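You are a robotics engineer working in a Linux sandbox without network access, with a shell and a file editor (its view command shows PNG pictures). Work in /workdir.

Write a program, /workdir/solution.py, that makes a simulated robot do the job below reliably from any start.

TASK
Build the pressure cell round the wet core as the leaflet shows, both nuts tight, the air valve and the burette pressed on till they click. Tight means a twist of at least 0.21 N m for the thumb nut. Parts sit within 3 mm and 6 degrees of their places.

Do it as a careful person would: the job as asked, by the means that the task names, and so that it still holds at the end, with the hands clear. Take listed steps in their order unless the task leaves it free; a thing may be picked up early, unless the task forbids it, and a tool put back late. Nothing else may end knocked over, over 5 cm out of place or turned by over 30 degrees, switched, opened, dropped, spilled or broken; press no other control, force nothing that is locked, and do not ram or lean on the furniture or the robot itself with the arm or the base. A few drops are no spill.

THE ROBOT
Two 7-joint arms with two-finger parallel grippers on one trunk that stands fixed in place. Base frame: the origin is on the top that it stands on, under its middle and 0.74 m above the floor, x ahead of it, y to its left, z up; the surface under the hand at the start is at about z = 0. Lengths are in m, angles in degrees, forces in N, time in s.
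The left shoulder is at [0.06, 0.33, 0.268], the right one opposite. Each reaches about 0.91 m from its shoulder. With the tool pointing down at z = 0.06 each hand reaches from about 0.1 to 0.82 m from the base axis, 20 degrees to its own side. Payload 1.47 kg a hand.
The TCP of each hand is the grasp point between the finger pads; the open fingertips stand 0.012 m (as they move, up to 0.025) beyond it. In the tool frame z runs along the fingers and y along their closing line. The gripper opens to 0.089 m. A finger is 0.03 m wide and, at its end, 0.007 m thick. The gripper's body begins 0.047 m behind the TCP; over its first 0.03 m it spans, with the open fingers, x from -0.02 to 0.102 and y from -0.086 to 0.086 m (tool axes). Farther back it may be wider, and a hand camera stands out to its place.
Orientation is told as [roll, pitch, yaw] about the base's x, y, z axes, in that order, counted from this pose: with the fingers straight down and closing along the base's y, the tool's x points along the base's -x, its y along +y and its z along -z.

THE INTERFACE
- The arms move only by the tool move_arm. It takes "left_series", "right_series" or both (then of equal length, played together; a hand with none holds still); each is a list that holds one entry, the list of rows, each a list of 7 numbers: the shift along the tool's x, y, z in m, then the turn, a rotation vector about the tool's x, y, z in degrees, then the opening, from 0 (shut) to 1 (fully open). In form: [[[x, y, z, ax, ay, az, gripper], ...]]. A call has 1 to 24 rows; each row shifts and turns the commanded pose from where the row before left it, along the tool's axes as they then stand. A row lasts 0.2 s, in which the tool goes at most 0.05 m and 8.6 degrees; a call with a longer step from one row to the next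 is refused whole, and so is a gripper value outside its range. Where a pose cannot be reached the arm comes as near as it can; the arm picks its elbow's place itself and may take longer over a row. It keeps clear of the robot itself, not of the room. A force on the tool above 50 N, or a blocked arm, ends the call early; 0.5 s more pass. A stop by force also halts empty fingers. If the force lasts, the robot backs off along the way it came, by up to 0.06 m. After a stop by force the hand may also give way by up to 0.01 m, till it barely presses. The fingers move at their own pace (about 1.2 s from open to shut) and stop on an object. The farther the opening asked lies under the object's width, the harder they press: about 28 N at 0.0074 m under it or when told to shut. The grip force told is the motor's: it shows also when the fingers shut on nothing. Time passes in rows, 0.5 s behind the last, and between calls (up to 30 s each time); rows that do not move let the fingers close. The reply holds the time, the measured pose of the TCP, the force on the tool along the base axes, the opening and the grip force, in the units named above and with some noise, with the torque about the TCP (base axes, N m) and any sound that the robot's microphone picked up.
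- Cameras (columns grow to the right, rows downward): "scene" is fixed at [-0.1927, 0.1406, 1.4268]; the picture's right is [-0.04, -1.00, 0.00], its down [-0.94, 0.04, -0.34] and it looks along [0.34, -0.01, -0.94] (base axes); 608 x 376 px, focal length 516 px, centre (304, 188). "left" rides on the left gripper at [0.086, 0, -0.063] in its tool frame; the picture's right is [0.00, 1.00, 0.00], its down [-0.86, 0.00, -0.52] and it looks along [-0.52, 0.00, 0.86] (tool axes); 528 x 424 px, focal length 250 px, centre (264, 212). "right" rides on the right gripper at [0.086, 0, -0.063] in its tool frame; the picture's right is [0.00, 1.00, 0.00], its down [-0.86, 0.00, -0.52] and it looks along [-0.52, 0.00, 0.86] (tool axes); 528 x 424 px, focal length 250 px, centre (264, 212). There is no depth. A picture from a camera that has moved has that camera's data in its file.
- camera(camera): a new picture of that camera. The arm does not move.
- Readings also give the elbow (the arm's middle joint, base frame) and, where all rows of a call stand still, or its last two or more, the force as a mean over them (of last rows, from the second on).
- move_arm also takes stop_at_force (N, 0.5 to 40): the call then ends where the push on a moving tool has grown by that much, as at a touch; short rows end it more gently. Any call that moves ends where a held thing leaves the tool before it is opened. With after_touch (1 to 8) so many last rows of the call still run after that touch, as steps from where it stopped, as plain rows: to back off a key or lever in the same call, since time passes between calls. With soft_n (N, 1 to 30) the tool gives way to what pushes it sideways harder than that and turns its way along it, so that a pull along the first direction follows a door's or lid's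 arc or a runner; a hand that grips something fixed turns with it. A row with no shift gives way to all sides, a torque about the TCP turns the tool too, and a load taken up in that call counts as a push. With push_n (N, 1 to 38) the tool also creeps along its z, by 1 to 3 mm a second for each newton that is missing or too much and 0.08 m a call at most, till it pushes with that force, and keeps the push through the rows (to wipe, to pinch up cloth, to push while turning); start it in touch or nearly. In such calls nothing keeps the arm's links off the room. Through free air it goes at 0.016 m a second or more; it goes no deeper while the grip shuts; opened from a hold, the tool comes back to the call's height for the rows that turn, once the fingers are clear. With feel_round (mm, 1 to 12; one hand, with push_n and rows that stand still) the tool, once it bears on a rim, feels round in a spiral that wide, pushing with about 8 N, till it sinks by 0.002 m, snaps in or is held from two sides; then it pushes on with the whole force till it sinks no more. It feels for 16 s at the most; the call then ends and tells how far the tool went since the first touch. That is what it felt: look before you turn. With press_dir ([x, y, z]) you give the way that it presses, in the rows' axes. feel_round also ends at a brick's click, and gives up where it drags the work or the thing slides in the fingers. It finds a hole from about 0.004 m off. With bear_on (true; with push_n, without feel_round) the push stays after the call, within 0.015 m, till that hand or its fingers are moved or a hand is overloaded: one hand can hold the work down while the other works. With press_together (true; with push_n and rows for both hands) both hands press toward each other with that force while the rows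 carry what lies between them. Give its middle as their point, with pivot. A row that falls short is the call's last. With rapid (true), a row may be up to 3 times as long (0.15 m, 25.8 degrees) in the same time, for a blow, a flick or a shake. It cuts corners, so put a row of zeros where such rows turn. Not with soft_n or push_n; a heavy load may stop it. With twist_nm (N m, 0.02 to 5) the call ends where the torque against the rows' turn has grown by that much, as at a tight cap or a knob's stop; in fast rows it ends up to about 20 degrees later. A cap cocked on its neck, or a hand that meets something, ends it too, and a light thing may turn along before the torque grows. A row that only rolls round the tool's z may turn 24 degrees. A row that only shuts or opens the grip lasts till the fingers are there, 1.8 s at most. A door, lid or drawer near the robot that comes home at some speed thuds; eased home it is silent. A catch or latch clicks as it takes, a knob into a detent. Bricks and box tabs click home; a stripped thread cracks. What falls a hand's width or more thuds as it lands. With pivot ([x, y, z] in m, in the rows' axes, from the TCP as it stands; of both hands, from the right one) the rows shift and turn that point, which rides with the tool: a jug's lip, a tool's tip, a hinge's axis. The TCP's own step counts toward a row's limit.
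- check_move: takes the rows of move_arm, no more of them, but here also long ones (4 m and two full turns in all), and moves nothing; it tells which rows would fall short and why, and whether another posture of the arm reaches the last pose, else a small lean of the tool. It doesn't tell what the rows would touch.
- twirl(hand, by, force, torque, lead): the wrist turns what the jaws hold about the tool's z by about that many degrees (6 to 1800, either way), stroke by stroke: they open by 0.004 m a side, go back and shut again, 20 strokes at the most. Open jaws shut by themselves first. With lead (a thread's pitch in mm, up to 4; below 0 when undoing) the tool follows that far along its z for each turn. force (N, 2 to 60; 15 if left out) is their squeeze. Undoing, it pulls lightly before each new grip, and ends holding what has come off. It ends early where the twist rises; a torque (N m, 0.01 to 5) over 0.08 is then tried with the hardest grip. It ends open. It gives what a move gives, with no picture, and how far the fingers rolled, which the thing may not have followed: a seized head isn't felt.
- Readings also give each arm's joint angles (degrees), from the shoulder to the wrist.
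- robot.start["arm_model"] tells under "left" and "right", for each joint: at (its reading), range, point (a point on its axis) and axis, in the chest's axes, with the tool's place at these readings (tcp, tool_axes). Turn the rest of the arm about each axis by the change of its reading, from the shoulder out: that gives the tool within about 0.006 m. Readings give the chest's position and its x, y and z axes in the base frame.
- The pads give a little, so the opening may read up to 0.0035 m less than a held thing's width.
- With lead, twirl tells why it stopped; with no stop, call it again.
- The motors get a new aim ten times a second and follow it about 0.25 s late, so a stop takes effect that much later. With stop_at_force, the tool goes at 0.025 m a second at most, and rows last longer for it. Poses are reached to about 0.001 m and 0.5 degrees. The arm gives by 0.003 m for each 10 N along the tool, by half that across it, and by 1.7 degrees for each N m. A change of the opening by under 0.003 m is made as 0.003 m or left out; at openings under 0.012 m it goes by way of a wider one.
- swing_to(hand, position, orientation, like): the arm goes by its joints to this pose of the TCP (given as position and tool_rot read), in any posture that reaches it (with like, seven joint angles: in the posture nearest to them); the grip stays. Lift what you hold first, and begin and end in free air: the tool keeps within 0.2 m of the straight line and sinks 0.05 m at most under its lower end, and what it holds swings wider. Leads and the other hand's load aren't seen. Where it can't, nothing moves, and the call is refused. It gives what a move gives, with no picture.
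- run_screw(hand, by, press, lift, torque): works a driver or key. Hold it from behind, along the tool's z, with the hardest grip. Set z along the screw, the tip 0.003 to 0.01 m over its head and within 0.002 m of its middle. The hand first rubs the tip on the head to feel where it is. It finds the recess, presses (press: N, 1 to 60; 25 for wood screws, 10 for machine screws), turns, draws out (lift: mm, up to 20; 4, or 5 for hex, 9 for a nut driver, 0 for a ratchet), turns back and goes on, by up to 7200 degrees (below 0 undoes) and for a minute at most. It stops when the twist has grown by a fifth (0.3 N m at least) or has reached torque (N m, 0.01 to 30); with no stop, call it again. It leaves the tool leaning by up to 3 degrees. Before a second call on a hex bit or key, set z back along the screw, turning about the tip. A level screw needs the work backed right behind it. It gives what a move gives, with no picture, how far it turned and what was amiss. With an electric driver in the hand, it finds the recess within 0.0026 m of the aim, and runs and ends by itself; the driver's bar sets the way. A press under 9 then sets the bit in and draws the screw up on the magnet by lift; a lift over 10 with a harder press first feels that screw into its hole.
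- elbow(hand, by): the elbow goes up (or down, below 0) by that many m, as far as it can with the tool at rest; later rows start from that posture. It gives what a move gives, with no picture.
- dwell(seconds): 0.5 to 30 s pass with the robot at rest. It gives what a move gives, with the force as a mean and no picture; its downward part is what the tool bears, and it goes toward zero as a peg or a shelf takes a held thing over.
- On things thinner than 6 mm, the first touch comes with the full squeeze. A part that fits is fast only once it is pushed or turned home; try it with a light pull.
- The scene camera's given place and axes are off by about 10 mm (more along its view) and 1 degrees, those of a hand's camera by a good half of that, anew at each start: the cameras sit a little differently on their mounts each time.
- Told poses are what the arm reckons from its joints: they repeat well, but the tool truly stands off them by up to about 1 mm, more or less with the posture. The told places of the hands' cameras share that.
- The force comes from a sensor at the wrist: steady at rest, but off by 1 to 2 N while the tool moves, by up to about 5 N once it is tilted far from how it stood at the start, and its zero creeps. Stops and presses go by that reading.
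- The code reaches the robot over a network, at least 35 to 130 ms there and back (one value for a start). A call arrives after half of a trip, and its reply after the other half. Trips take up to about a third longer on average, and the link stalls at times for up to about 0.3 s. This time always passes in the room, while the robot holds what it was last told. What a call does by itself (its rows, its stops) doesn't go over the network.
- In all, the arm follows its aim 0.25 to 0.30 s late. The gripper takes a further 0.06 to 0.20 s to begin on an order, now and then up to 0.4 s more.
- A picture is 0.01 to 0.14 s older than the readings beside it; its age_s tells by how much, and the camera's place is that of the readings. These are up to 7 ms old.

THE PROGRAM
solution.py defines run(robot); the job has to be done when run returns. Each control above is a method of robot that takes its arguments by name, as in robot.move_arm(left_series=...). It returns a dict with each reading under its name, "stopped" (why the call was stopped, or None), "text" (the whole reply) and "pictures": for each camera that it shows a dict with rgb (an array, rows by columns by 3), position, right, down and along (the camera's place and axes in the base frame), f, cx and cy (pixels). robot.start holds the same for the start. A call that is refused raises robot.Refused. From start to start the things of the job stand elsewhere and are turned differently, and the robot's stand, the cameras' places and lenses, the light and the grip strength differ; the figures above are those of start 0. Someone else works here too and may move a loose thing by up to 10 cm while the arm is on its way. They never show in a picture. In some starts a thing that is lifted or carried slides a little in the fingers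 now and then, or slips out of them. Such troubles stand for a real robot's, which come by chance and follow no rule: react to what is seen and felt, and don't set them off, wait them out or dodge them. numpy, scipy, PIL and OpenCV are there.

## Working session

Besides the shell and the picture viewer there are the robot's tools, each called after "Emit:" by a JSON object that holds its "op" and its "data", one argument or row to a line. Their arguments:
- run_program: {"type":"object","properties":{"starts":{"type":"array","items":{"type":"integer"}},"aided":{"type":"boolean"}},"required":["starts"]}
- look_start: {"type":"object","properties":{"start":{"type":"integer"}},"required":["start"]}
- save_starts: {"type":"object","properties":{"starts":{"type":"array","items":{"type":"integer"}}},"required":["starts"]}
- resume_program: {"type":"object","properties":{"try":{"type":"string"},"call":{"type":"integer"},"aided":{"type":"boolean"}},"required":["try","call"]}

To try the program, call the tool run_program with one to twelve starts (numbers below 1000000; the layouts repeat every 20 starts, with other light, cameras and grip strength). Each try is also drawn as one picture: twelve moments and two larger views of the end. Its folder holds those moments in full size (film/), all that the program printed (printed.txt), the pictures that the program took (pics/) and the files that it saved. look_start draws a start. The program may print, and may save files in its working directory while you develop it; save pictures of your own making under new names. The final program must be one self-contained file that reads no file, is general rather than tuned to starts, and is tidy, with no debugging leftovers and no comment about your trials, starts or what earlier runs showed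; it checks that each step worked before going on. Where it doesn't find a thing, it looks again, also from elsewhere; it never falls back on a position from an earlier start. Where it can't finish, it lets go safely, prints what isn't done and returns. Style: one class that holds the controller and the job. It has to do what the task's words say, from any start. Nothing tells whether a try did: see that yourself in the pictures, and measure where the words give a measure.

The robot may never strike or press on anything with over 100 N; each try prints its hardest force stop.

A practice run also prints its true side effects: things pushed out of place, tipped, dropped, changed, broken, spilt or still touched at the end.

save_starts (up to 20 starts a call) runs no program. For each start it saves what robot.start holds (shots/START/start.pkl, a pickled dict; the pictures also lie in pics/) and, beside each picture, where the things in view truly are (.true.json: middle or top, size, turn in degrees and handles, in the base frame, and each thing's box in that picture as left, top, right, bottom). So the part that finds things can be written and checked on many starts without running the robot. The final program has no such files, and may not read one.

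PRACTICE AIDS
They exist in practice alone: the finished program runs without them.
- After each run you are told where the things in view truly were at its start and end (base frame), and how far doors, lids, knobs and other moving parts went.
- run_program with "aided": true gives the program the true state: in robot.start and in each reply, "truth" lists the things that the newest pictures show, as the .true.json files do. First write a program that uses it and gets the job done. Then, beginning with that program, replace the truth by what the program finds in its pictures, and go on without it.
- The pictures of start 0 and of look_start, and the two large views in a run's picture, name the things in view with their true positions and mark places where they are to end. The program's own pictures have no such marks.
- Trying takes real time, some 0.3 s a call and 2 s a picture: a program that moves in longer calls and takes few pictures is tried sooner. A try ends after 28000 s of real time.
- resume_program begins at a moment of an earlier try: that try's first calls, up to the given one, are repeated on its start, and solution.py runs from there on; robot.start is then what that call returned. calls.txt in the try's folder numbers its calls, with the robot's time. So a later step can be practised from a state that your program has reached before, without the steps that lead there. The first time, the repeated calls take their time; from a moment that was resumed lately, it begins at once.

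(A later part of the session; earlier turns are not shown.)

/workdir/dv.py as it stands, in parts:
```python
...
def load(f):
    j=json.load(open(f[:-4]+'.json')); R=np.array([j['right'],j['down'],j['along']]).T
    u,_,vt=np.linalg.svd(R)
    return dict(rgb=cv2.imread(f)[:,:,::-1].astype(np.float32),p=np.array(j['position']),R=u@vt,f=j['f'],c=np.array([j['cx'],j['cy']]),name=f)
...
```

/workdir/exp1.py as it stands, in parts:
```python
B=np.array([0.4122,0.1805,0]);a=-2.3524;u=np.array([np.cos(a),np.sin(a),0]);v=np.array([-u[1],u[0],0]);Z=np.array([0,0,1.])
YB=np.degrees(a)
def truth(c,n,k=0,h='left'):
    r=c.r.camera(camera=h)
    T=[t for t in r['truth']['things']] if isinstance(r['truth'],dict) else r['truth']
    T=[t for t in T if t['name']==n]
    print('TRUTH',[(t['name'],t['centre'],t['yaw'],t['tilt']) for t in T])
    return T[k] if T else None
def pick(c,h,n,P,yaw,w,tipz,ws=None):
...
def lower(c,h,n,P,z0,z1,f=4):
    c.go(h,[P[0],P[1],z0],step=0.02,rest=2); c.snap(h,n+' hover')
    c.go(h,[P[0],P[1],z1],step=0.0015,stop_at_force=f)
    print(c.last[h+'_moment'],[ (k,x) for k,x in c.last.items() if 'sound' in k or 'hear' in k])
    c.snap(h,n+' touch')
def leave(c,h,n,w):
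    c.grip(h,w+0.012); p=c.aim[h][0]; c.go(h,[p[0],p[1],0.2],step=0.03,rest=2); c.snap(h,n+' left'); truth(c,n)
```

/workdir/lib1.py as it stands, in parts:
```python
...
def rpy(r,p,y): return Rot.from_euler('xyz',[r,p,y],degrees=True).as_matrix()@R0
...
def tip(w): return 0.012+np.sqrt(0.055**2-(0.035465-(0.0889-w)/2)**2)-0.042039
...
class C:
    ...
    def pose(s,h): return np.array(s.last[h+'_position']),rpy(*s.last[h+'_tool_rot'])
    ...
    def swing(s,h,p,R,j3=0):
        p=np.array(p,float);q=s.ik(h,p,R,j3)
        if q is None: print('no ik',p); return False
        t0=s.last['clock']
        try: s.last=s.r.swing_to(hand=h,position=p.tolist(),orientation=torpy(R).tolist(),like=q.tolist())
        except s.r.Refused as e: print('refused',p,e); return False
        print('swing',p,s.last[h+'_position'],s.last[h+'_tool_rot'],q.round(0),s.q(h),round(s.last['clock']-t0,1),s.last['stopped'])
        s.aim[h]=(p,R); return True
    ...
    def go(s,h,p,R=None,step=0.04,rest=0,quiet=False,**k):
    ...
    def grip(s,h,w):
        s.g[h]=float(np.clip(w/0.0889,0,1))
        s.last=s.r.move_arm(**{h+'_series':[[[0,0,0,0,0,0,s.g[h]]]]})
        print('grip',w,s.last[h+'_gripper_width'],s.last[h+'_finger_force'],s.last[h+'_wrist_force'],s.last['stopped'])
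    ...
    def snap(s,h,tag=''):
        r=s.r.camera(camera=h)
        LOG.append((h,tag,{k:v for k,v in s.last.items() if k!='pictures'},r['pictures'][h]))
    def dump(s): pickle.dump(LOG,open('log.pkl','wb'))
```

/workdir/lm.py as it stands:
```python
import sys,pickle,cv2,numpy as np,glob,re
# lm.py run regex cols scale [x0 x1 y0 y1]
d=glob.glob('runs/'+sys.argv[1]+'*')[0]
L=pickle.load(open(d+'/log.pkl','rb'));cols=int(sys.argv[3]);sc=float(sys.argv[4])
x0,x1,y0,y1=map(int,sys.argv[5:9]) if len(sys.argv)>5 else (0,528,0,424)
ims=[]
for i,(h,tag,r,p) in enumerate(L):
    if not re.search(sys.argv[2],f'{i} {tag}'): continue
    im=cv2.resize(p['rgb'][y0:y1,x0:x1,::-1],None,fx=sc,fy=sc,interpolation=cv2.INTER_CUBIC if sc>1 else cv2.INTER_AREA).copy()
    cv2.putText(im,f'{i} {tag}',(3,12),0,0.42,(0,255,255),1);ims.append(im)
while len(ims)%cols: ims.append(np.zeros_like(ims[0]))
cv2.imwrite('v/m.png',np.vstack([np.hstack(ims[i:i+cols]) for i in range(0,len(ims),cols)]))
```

View /workdir/v/m.png

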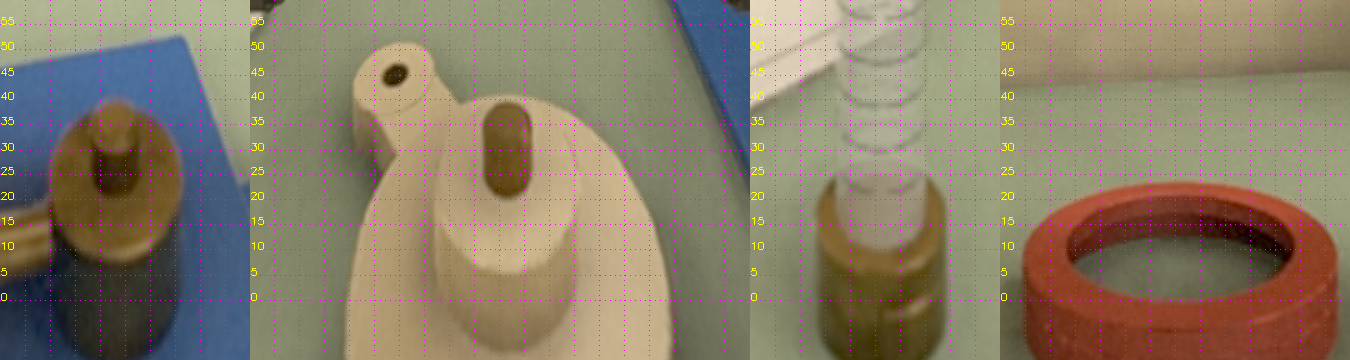

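```bash
cd /workdir; sed -i 's/^B=np.array(\[0.4122,0.1805,0\])/B=np.array([0.4130,0.1804,0])/' exp1.py; cat >> exp1.py <<'E'
def where(c,h,n,P):
    r=c.r.camera(camera=h); T=r['truth']; T=T['things'] if isinstance(T,dict) else T
    t=min([t for t in T if t['name']==n],key=lambda t:np.linalg.norm(np.array(t['centre'][:2])-P[:2])); print('WHERE',t['name'],t['centre'],t['yaw'],t['tilt']); return np.array(t['centre'])*[1,1,0],t
def ring(c,h,n,P,off,zb):
    R=rpy(0,0,-90); c.swing(h,[P[0],P[1],0.2],R); c.grip(h,0.026)
    P,t=where(c,h,n,np.array(P)); Q=P+R[:,1]*off
    c.go(h,Q+0.07*Z,rest=2); c.snap(h,n+' over');P,t=where(c,h,n,P); Q=P+R[:,1]*off
    c.go(h,Q+0.045*Z,rest=1); c.go(h,Q+(0.0085+0.025)*Z,step=0.004,rest=2); c.grip(h,0); c.snap(h,n+' grip'); c.go(h,Q+0.2*Z)
    R=rpy(0,0,YB); Q=B+R[:,1]*off
    c.swing(h,Q+0.2*Z,R); c.snap(h,n+' high'); z=zb+0.0085+0.025
    lower(c,h,n,Q,z+0.016,z-0.004); leave(c,h,n,0.014)
def said(c): print('   TEXT',[l for l in c.last['text'].split('\n') if not l.startswith(('left_','right_','chest','clock','truth'))])
E
cat lib1.py exp1.py > solution.py; cat >> solution.py <<'E'
def run(robot):
    c=C(robot);h='left'
    c.swing('right',[0.25,-0.28,0.38],rpy(0,0,-70))
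    pick(c,h,'porous disc',np.array([0.224,0.134]),-130,0.053,0.0045)
    c.swing(h,B+0.2*Z,rpy(0,0,YB)); c.snap(h,'disc high')
    z=0.030+0.0045+tip(0.053); lower(c,h,'disc',B,z+0.012,z-0.002); leave(c,h,'porous disc',0.053)
    ring(c,h,'seal sleeve',[0.362,0.457],0.0266,0.034)
    pick(c,h,'wet core',np.array([0.564,0.235]),-90,0.053,0.025)
    c.swing(h,B+0.2*Z,rpy(0,0,YB)); c.snap(h,'core high')
    z=0.041+0.025+tip(0.053); lower(c,h,'core',B,z+0.016,z-0.002,6); leave(c,h,'wet core',0.053)
    ring(c,h,'seal collar',[0.727,0.204],0.0234,0.083)
    pick(c,h,'cell head',np.array([0.469,0.087]),-88,0.028,0.0135)
    c.swing(h,B+0.2*Z,rpy(0,0,YB)); c.snap(h,'head high')
    z=0.096+0.0135+tip(0.028); lower(c,h,'head',B,z+0.04,z-0.004,5); leave(c,h,'cell head',0.028)
    c.dump()
E
```

```text
(no output)
```

Emit:
{"op": "run_program", "data": {
  "starts": [0],
  "aided": true
}}

```text
start 0: the program ran to its end; ended at 113 s after 106 calls; force stops 0; side effects: none; picture: runs/011_start0/film.png
truly, at the start (base frame, m): porous disc middle [0.224, 0.134, 0.006], turned 146.0 degrees; seal sleeve middle [0.362, 0.457, 0.008], turned -158.0 degrees; wet core middle [0.564, 0.235, 0.025], turned -22.0 degrees; seal collar middle [0.727, 0.204, 0.007], turned 145.0 degrees; cell head middle [0.469, 0.087, 0.018], turned 92.0 degrees; spacer middle [0.159, -0.078, 0.005], turned 176.0 degrees; spacer middle [0.109, 0.219, 0.005], turned -148.0 degrees; air valve middle [0.285, 0.247, 0.011], turned -129.0 degrees; burette middle [0.319, -0.134, 0.064], turned 134.0 degrees; thumb nut middle [0.202, 0.023, 0.008], turned -122.0 degrees; thumb nut middle [0.243, -0.042, 0.008], turned -68.0 degrees; leaflet middle [0.532, -0.123, 0.133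], turned -130.0 degrees
truly, at the end (base frame, m): seal sleeve middle [0.413, 0.18, 0.042], turned 156.0 degrees; wet core middle [0.413, 0.181, 0.066], turned -67.0 degrees; seal collar middle [0.414, 0.18, 0.089], turned 99.0 degrees; cell head middle [0.414, 0.181, 0.114], turned 45.0 degrees; spacer middle [0.159, -0.078, 0.005], turned 176.0 degrees; spacer middle [0.109, 0.219, 0.005], turned -148.0 degrees; air valve middle [0.285, 0.247, 0.011], turned -129.0 degrees; burette middle [0.319, -0.134, 0.064], turned 134.0 degrees; thumb nut middle [0.202, 0.023, 0.008], turned -122.0 degrees; thumb nut middle [0.243, -0.042, 0.008], turned -68.0 degrees; leaflet middle [0.532, -0.123, 0.133], turned -130.0 degrees
 0.0448] [-0.1, -0.1, -90.2] F [0.1, -0.3, 0.1] None
go [0.7504 0.204  0.0335] [0.7501, 0.2041, 0.0338] [0.0, -0.1, -90.2] F [0.1, 0.0, 0.2] None
grip 0 0.0132 28.4 [0.5, -0.2, 0.4] None
go [0.7504 0.204  0.2   ] [0.7494, 0.2047, 0.2] [0.2, -0.1, -90.2] F [0.1, -0.2, -0.1] None
swing [0.4296 0.1639 0.2   ] [0.4296, 0.1645, 0.1998] [0.1, 0.1, -134.6] [ 24. -10.   0. 133.   0.  57.  69.] [ 22.9 -10.5   1.2 133.1   0.2  57.3  69.4] 3.0 None
go [0.4296 0.1639 0.1325] [0.4295, 0.1638, 0.1327] [0.1, 0.1, -134.6] F [0.0, -0.2, 0.2] None
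go [0.4296 0.1639 0.1125] [0.4294, 0.1641, 0.1171] [0.1, 0.1, -134.6] F [-0.2, -0.1, 0.8] stopped in row 14 (left hand): the force on the tool changed by as much as was asked; the commanded pose now lies on the row's line, as far along as the tool got
[0.04, -0.01, 0.0] []
grip 0.026000000000000002 0.026 0.0 [0.1, 0.0, 0.1] None
go [0.4294 0.1641 0.2   ] [0.4292, 0.1643, 0.2] [0.1, 0.1, -134.6] F [-0.2, -0.2, -0.1] None
TRUTH [('seal collar', [0.414, 0.18, 0.089], 99.0, 0)]
swing [0.469 0.087 0.22 ] [0.4697, 0.0868, 0.2199] [-0.1, -0.2, -88.0] [ 31.   2.   0. 116.   0.  62. 123.] [ 22.8   1.8   7.9 116.3   0.   62.  122.7] 2.0 None
grip 0.048 0.048 0.2 [-0.1, -0.1, 0.2] None
go [0.469  0.087  0.0882] [0.4689, 0.0873, 0.0883] [-0.1, -0.2, -88.1] F [0.1, 0.0, 0.1] None
{'name': 'cell head', 'centre': [0.469, 0.087, 0.018], 'size': [0.116, 0.059, 0.036], 'yaw': 92.0, 'tilt': 0, 'foot_top_z': [0.0, 0.036]}
go [0.469  0.087  0.0882] [0.4688, 0.0873, 0.0884] [-0.1, -0.2, -88.1] F [0.0, -0.2, -0.2] None
go [0.469  0.087  0.0382] [0.4688, 0.0869, 0.0379] [-0.1, -0.2, -88.1] F [-0.2, -0.1, 0.0] None
grip 0.02 0.0279 27.3 [-0.3, 0.1, 0.6] None
go [0.469 0.087 0.2  ] [0.4689, 0.0874, 0.2001] [-0.2, -0.2, -88.1] F [-0.1, 0.0, -1.4] None
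swing [0.413  0.1804 0.2   ] [0.4126, 0.1809, 0.1999] [0.2, 0.0, -134.7] [ 23. -15.   0. 137.   0.  58.  68.] [ 21.1 -14.9   1.7 137.3   0.6  57.4  67.8] 1.8 None
go [0.413  0.1804 0.1742] [0.413, 0.1804, 0.1741] [0.2, 0.0, -134.6] F [0.1, 0.0, -1.2] None
go [0.413  0.1804 0.1302] [0.4137, 0.1801, 0.1663] [0.3, -0.1, -134.5] F [0.8, -1.6, -0.4] stopped in row 8 (left hand): the force on the tool changed by as much as was asked; the commanded pose now lies on the row's line, as far along as the tool got
[-0.04, 0.02, 0.06] []
grip 0.04 0.04 0.1 [0.2, -0.2, 0.2] None
go [0.4137 0.1801 0.2   ] [0.4134, 0.18, 0.2004] [0.3, -0.1, -134.5] F [0.1, 0.0, -0.1] None
TRUTH [('cell head', [0.414, 0.181, 0.114], 45.0, 0)]
```

```bash
cd /workdir; grep -v -E '^swing|^go.*None$' runs/011_start0/printed.txt | grep -E 'stopped|TRUTH' | cut -c1-110; cat lib1.py exp1.py > solution.py; cat >> solution.py <<'E'
def run(robot):
    c=C(robot);h='left'
    print(robot.start.keys())
    if c.m is None: c.m=pickle.load(open('/workdir/shots/0/start.pkl','rb'))['arm_model']
    pick(c,h,'spacer',np.array([0.159,-0.078]),-150,0.02,0.0015)
    S=B+u*0.0475
    c.swing(h,S+0.2*Z,rpy(0,0,YB+60)); c.snap(h,'spacer high')
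    z=0.108+0.0015+tip(0.02); lower(c,h,'spacer',S,z+0.03,z-0.003,5); leave(c,h,'spacer',0.02)
    c.swing(h,[0.2,0.55,0.35],rpy(0,0,-30)); h='right'
    pick(c,h,'spacer',np.array([0.109,0.219]),30,0.02,0.0015)
    S=B-u*0.0475
    c.swing(h,S+0.2*Z,rpy(0,0,YB+90)); c.snap(h,'spacer high')
    z=0.108+0.0015+tip(0.02); lower(c,h,'spacer',S,z+0.03,z-0.003,5); leave(c,h,'spacer',0.02)
    for P,S in (([0.202,0.023],B+u*0.0475),([0.243,-0.042],B-u*0.0475)):
        pick(c,h,'thumb nut',np.array(P),-100,0.028,0.003)
        c.swing(h,S+0.2*Z,rpy(0,0,YB+90)); c.snap(h,'nut high')
        z=0.127+0.003+tip(0.028); lower(c,h,'nut',S,z+0.012,z-0.008,5)
        said(c)
        for i in range(3):
            t=c.last['clock']
            c.last=robot.twirl(hand=h,by=1800,lead=1.0,torque=0.3); said(c); print(c.last['clock']-t,c.last[h+'_position'],c.last[h+'_tool_rot'],c.last[h+'_gripper_width'],c.last[h+'_wrist_force'],c.last[h+'_moment']); c.snap(h,'twirled');truth(c,'thumb nut',h=h)
            if 'no stop' not in c.last['text'] and i==1: break
        c.aim[h]=c.pose(h); leave(c,h,'thumb nut',0.028)
    c.dump()
E
```

```text
go [0.413  0.1804 0.0546] [0.4131, 0.1801, 0.0568] [0.1, 0.1, -134.9] F [0.2, -0.1, 0.4] stopped in row 10 (le
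TRUTH [('porous disc', [0.414, 0.18, 0.036], 141.0, 0)]
go [0.4319 0.1617 0.0635] [0.4321, 0.1614, 0.0675] [-0.2, 0.0, -134.6] F [0.0, 0.2, 0.8] stopped in row 14 (le
TRUTH [('seal sleeve', [0.414, 0.18, 0.042], 156.0, 0)]
TRUTH [('wet core', [0.413, 0.181, 0.066], -67.0, 0)]
go [0.4296 0.1639 0.1125] [0.4294, 0.1641, 0.1171] [0.1, 0.1, -134.6] F [-0.2, -0.1, 0.8] stopped in row 14 (l
TRUTH [('seal collar', [0.414, 0.18, 0.089], 99.0, 0)]
go [0.413  0.1804 0.1302] [0.4137, 0.1801, 0.1663] [0.3, -0.1, -134.5] F [0.8, -1.6, -0.4] stopped in row 8 (l
TRUTH [('cell head', [0.414, 0.181, 0.114], 45.0, 0)]
```

Emit:
{"op": "resume_program", "data": {
  "try": "runs/011_start0",
  "call": 104,
  "aided": true
}}

```text
start 0: the program ran to its end; ended at 435 s after 97 calls; force stops 0; side effects: none; picture: runs/012_start0/film.png
truly, at the start (base frame, m): porous disc middle [0.224, 0.134, 0.006], turned 146.0 degrees; seal sleeve middle [0.362, 0.457, 0.008], turned -158.0 degrees; wet core middle [0.564, 0.235, 0.025], turned -22.0 degrees; seal collar middle [0.727, 0.204, 0.007], turned 145.0 degrees; cell head middle [0.469, 0.087, 0.018], turned 92.0 degrees; spacer middle [0.159, -0.078, 0.005], turned 176.0 degrees; spacer middle [0.109, 0.219, 0.005], turned -148.0 degrees; air valve middle [0.285, 0.247, 0.011], turned -129.0 degrees; burette middle [0.319, -0.134, 0.064], turned 134.0 degrees; thumb nut middle [0.202, 0.023, 0.008], turned -122.0 degrees; thumb nut middle [0.243, -0.042, 0.008], turned -68.0 degrees; leaflet middle [0.532, -0.123, 0.133], turned -130.0 degrees
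truly, at the end (base frame, m): seal sleeve middle [0.413, 0.18, 0.042], turned 156.0 degrees; wet core middle [0.413, 0.18, 0.066], turned -67.0 degrees; seal collar middle [0.414, 0.18, 0.089], turned 99.0 degrees; cell head middle [0.414, 0.181, 0.114], turned 45.0 degrees; spacer middle [0.381, 0.146, 0.113], turned -109.0 degrees; spacer middle [0.109, 0.219, 0.005], turned -148.0 degrees; air valve middle [0.285, 0.247, 0.011], turned -129.0 degrees; burette middle [0.319, -0.134, 0.064], turned 134.0 degrees; thumb nut middle [0.273, 0.013, 0.008], turned -76.0 degrees; thumb nut middle [0.447, 0.214, 0.126], turned 87.0 degrees; leaflet middle [0.532, -0.123, 0.133], turned -130.0 degrees
one
go [0.3805 0.1461 0.2   ] [0.3812, 0.1458, 0.2005] [0.1, 0.4, 57.5] F [-0.3, 0.5, 0.1] None
TRUTH [('thumb nut', [0.273, 0.013, 0.008], -76.0, 180), ('thumb nut', [0.243, -0.042, 0.008], -68.0, 0)]
swing [ 0.243 -0.042  0.22 ] [0.2429, -0.042, 0.2198] [-0.2, 0.2, -99.8] [ 58. -25.   0. 142.   0.  62. -22.] [ 56.8 -24.7   0.6 142.3   0.5  62.4 -23.1] 4.9 None
grip 0.048 0.0484 0.1 [-0.4, 0.7, 0.3] None
go [ 0.243  -0.042   0.0777] [0.2426, -0.0424, 0.0776] [-0.2, 0.2, -99.8] F [-0.4, 0.5, 0.2] None
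{'name': 'thumb nut', 'centre': [0.243, -0.042, 0.008], 'size': [0.028, 0.028, 0.016], 'yaw': -68.0, 'tilt': 0, 'foot_top_z': [0.0, 0.016]}
go [ 0.243  -0.042   0.0777] [0.2426, -0.0424, 0.0776] [-0.2, 0.2, -99.9] F [-0.5, 0.6, 0.2] None
go [ 0.243  -0.042   0.0277] [0.2433, -0.0426, 0.0273] [-0.2, 0.1, -99.9] F [-0.4, 0.4, 0.3] None
grip 0.02 0.0273 23.6 [-0.5, 0.5, 0.3] None
go [ 0.243 -0.042  0.2  ] [0.2431, -0.0425, 0.1999] [0.1, 0.0, -99.9] F [-0.3, 0.7, -0.5] None
swing [0.4465 0.2141 0.2   ] [0.4468, 0.214, 0.2001] [0.2, -0.1, -44.9] [ 55.  44.   0.  59.  -0.  78. -81.] [ 53.3  43.4   2.4  59.1  -1.8  77.3 -79.8] 2.5 None
go [0.4465 0.2141 0.1667] [0.4464, 0.2139, 0.167] [0.2, 0.0, -44.9] F [-0.3, 0.6, -0.4] None
go [0.4465 0.2141 0.1467] [0.4469, 0.2134, 0.1508] [0.1, 0.0, -44.9] F [-0.3, 0.2, 0.3] stopped in row 14 (right hand): the force on the tool changed by as much as was asked; the commanded pose now lies on the row's line, as far along as the tool got
[-0.1, -0.04, -0.01] []
   TEXT ["right joints allow a turn about the tool's z of: [270.0, -110.0]", "stopped in row 14 (right hand): the force on the tool changed by as much as was asked; the commanded pose now lies on the row's line, as far along as the tool got"]
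   TEXT ['fingers rolled: 1150.0', 'strokes: 7']
65.0 [0.4466, 0.2132, 0.1488] [0.5, 0.4, 64.7] 0.0392 [-0.4, 0.5, -0.1] [-0.06, -0.08, 0.0]
TRUTH [('thumb nut', [0.273, 0.013, 0.008], -76.0, 180), ('thumb nut', [0.447, 0.214, 0.129], -93.0, 0)]
   TEXT ['fingers rolled: 900.0', 'strokes: 6']
62.19999999999999 [0.4468, 0.2137, 0.1456] [0.4, -0.4, 64.6] 0.0392 [-0.2, 0.7, -0.1] [-0.12, -0.04, 0.01]
TRUTH [('thumb nut', [0.273, 0.013, 0.008], -76.0, 180), ('thumb nut', [0.447, 0.214, 0.126], 87.0, 0)]
grip 0.04 0.0392 0.0 [-0.2, 0.7, -0.2] None
go [0.4468 0.2137 0.2   ] [0.4469, 0.213, 0.2006] [0.4, -0.4, 64.6] F [0.0, 1.0, -0.4] None
TRUTH [('thumb nut', [0.273, 0.013, 0.008], -76.0, 180), ('thumb nut', [0.447, 0.214, 0.126], 87.0, 0)]
```

```bash
cd /workdir; cut -c1-230 runs/012_start0/printed.txt | grep -v '^go.*None$' | head -48; python3 lm.py 012 'spacer (high|hover|touch|left)|nut (high|hover|touch)|twirled' 6 0.95 100 428 124 400
```

```text
dict_keys(['stopped', 'text', 'clock', 'left_position', 'left_tool_rot', 'left_wrist_force', 'left_mean force', 'left_moment', 'left_gripper_width', 'left_finger_force', 'left_joint angles', 'left_elbow', 'right_position', 'right_
swing [ 0.159 -0.078  0.22 ] [0.1588, -0.0782, 0.2199] [-0.2, 0.1, -149.9] [ 76.  -9.   0. 128.   0.  61. 106.] [ 73.8  -8.6   2.5 127.7   0.4  61.2 106.1] 2.0 None
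grip 0.04 0.04 0.0 [-0.1, -0.3, -0.1] None
{'name': 'spacer', 'centre': [0.159, -0.078, 0.005], 'size': [0.02, 0.02, 0.01], 'yaw': 176.0, 'tilt': 0, 'foot_top_z': [0.0, 0.01]}
grip 0.012 0.0196 28.0 [0.2, 0.0, 0.4] None
swing [0.3795 0.1467 0.2   ] [0.3787, 0.1459, 0.1996] [-0.1, 0.1, -75.0] [ 30. -18.   0. 140.   0.  58. 135.] [ 30.6 -17.6  -0.5 139.7  -0.2  58.1 135.1] 2.5 None
[0.02, 0.03, 0.0] []
grip 0.032 0.0317 0.1 [0.1, -0.3, 0.2] None
TRUTH [('spacer', [0.381, 0.146, 0.113], -108.0, 0), ('spacer', [0.109, 0.219, 0.005], -148.0, 0)]
swing [0.2  0.55 0.35] [0.1997, 0.5505, 0.3501] [0.0, -0.4, -30.0] [-58. -42.   0. 132.   0.  90.  92.] [-57.4 -42.1  -0.4 132.3   0.1  89.8  92.4] 2.7 None
refused [0.109 0.219 0.22 ] it found no way there; nothing moved
grip 0.04 0.04 0.1 [-0.1, 0.4, 0.0] None
{'name': 'spacer', 'centre': [0.109, 0.219, 0.005], 'size': [0.02, 0.02, 0.01], 'yaw': -148.0, 'tilt': 0, 'foot_top_z': [0.0, 0.01]}
grip 0.012 0.0121 0.0 [-0.2, 0.4, 0.0] None
swing [0.4465 0.2141 0.2   ] [0.4461, 0.2138, 0.1997] [-0.2, -0.1, -44.6] [ 55.  44.   0.  59.  -0.  78. -81.] [ 53.6  44.    2.   58.1  -1.5  78.2 -80.1] 3.1 None
[-0.12, -0.03, 0.0] []
grip 0.032 0.0319 0.1 [0.2, 1.2, 2.5] None
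TRUTH [('spacer', [0.381, 0.146, 0.113], -109.0, 0), ('spacer', [0.109, 0.219, 0.005], -148.0, 0)]
swing [0.202 0.023 0.22 ] [0.2017, 0.0224, 0.2202] [0.1, 0.3, -99.8] [ 68. -17.   0. 135.   0.  61. -12.] [ 65.9 -16.9   2.1 135.7   0.6  60.9 -12.6] 2.5 None
grip 0.048 0.048 0.1 [-0.2, 0.5, 0.1] None
{'name': 'thumb nut', 'centre': [0.202, 0.023, 0.008], 'size': [0.028, 0.028, 0.016], 'yaw': -122.0, 'tilt': 0, 'foot_top_z': [0.0, 0.016]}
grip 0.02 0.0255 16.5 [-0.3, 0.1, 0.3] None
go [0.202 0.023 0.2  ] [0.2016, 0.0229, 0.2001] [0.0, 0.0, -99.8] F [-0.4, 0.4, 0.2] stopped in row 6 (right hand): the held thing left the tool; the commanded pose is now the measured one
swing [0.3795 0.1467 0.2   ] [0.3795, 0.1473, 0.1998] [-0.1, -0.2, -44.7] [ 56.  21.   0.  94.  -0.  65. -79.] [ 54.1  21.4   2.5  93.6  -1.2  65.2 -78.3] 2.1 None
[-0.03, -0.04, 0.01] []
   TEXT ["right joints allow a turn about the tool's z of: [290.0, -130.0]"]
   TEXT ['fingers rolled: 350.0', 'strokes: 4', 'stopped: it turns too hard, or the strokes slip, at about 0.20 N m']
30.0 [0.3806, 0.147, 0.1462] [0.4, -0.1, 133.7] 0.0123 [-0.2, 0.4, 0.2] [-0.07, -0.04, 0.0]
TRUTH [('thumb nut', [0.273, 0.013, 0.008], -76.0, 180), ('thumb nut', [0.243, -0.042, 0.008], -68.0, 0)]
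   TEXT ['fingers rolled: 980.0', 'strokes: 6']
67.79999999999998 [0.3805, 0.1461, 0.1439] [0.1, 0.4, 57.5] 0.0123 [-0.4, 0.7, 0.0] [-0.09, -0.08, 0.0]
TRUTH [('thumb nut', [0.273, 0.013, 0.008], -76.0, 180), ('thumb nut', [0.243, -0.042, 0.008], -68.0, 0)]
grip 0.04 0.0405 0.0 [-0.3, 0.6, 0.0] None
TRUTH [('thumb nut', [0.273, 0.013, 0.008], -76.0, 180), ('thumb nut', [0.243, -0.042, 0.008], -68.0, 0)]
swing [ 0.243 -0.042  0.22 ] [0.2429, -0.042, 0.2198] [-0.2, 0.2, -99.8] [ 58. -25.   0. 142.   0.  62. -22.] [ 56.8 -24.7   0.6 142.3   0.5  62.4 -23.1] 4.9 None
grip 0.048 0.0484 0.1 [-0.4, 0.7, 0.3] None
{'name': 'thumb nut', 'centre': [0.243, -0.042, 0.008], 'size': [0.028, 0.028, 0.016], 'yaw': -68.0, 'tilt': 0, 'foot_top_z': [0.0, 0.016]}
grip 0.02 0.0273 23.6 [-0.5, 0.5, 0.3] None
swing [0.4465 0.2141 0.2   ] [0.4468, 0.214, 0.2001] [0.2, -0.1, -44.9] [ 55.  44.   0.  59.  -0.  78. -81.] [ 53.3  43.4   2.4  59.1  -1.8  77.3 -79.8] 2.5 None
go [0.4465 0.2141 0.1467] [0.4469, 0.2134, 0.1508] [0.1, 0.0, -44.9] F [-0.3, 0.2, 0.3] stopped in row 14 (right hand): the force on the tool changed by as much as was asked; the commanded pose now lies on the row's line, as far a
[-0.1, -0.04, -0.01] []
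   TEXT ["right joints allow a turn about the tool's z of: [270.0, -110.0]", "stopped in row 14 (right hand): the force on the tool changed by as much as was asked; the commanded pose now lies on the row's line, as far along as th
   TEXT ['fingers rolled: 1150.0', 'strokes: 7']
65.0 [0.4466, 0.2132, 0.1488] [0.5, 0.4, 64.7] 0.0392 [-0.4, 0.5, -0.1] [-0.06, -0.08, 0.0]
TRUTH [('thumb nut', [0.273, 0.013, 0.008], -76.0, 180), ('thumb nut', [0.447, 0.214, 0.129], -93.0, 0)]
   TEXT ['fingers rolled: 900.0', 'strokes: 6']
62.19999999999999 [0.4468, 0.2137, 0.1456] [0.4, -0.4, 64.6] 0.0392 [-0.2, 0.7, -0.1] [-0.12, -0.04, 0.01]
TRUTH [('thumb nut', [0.273, 0.013, 0.008], -76.0, 180), ('thumb nut', [0.447, 0.214, 0.126], 87.0, 0)]
```

View /workdir/v/m.png

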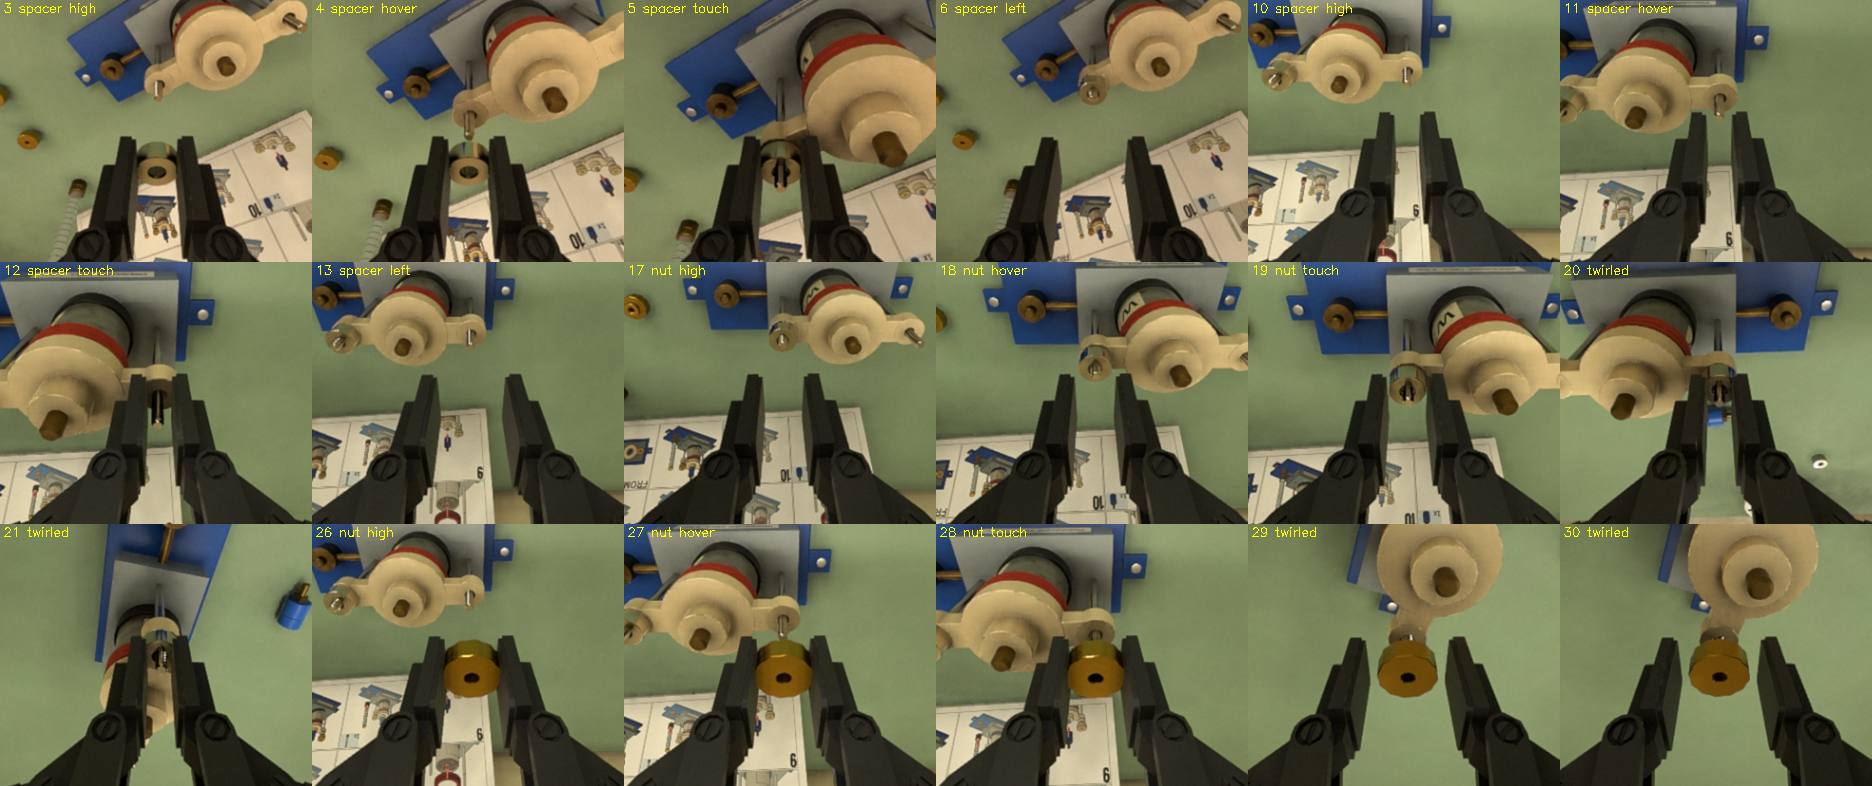

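```bash
cd /workdir; python3 lm.py 012 'nut (over|down|grip)' 6 1.4 164 394 170 380; grep -n -B3 -A6 'grip 0.02 0.0255' runs/012_start0/printed.txt | cut -c1-150; grep -i -E 'sound|heard|thud|click' runs/012_start0/printed.txt | cut -c1-400| head
```

```text
36-{'name': 'thumb nut', 'centre': [0.202, 0.023, 0.008], 'size': [0.028, 0.028, 0.016], 'yaw': -122.0, 'tilt': 0, 'foot_top_z': [0.0, 0.016]}
37-go [0.202  0.023  0.0777] [0.2016, 0.0228, 0.0777] [0.0, 0.0, -99.8] F [-0.3, 0.5, 0.1] None
38-go [0.202  0.023  0.0277] [0.202, 0.0231, 0.0278] [0.0, 0.0, -99.8] F [-0.2, 0.1, 0.1] None
39:grip 0.02 0.0255 16.5 [-0.3, 0.1, 0.3] None
40-go [0.202 0.023 0.2  ] [0.2016, 0.0229, 0.2001] [0.0, 0.0, -99.8] F [-0.4, 0.4, 0.2] stopped in row 6 (right hand): the held thing left the tool; t
41-swing [0.3795 0.1467 0.2   ] [0.3795, 0.1473, 0.1998] [-0.1, -0.2, -44.7] [ 56.  21.   0.  94.  -0.  65. -79.] [ 54.1  21.4   2.5  93.6  -1.2  65.2
42-go [0.3795 0.1467 0.1667] [0.3799, 0.1467, 0.1667] [0.0, 0.1, -44.8] F [-0.3, 0.5, 0.2] None
43-go [0.3795 0.1467 0.1467] [0.3798, 0.1468, 0.1468] [0.0, 0.1, -44.7] F [-0.2, 0.2, 0.3] None
44-[-0.03, -0.04, 0.01] []
45-   TEXT ["right joints allow a turn about the tool's z of: [290.0, -130.0]"]
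```

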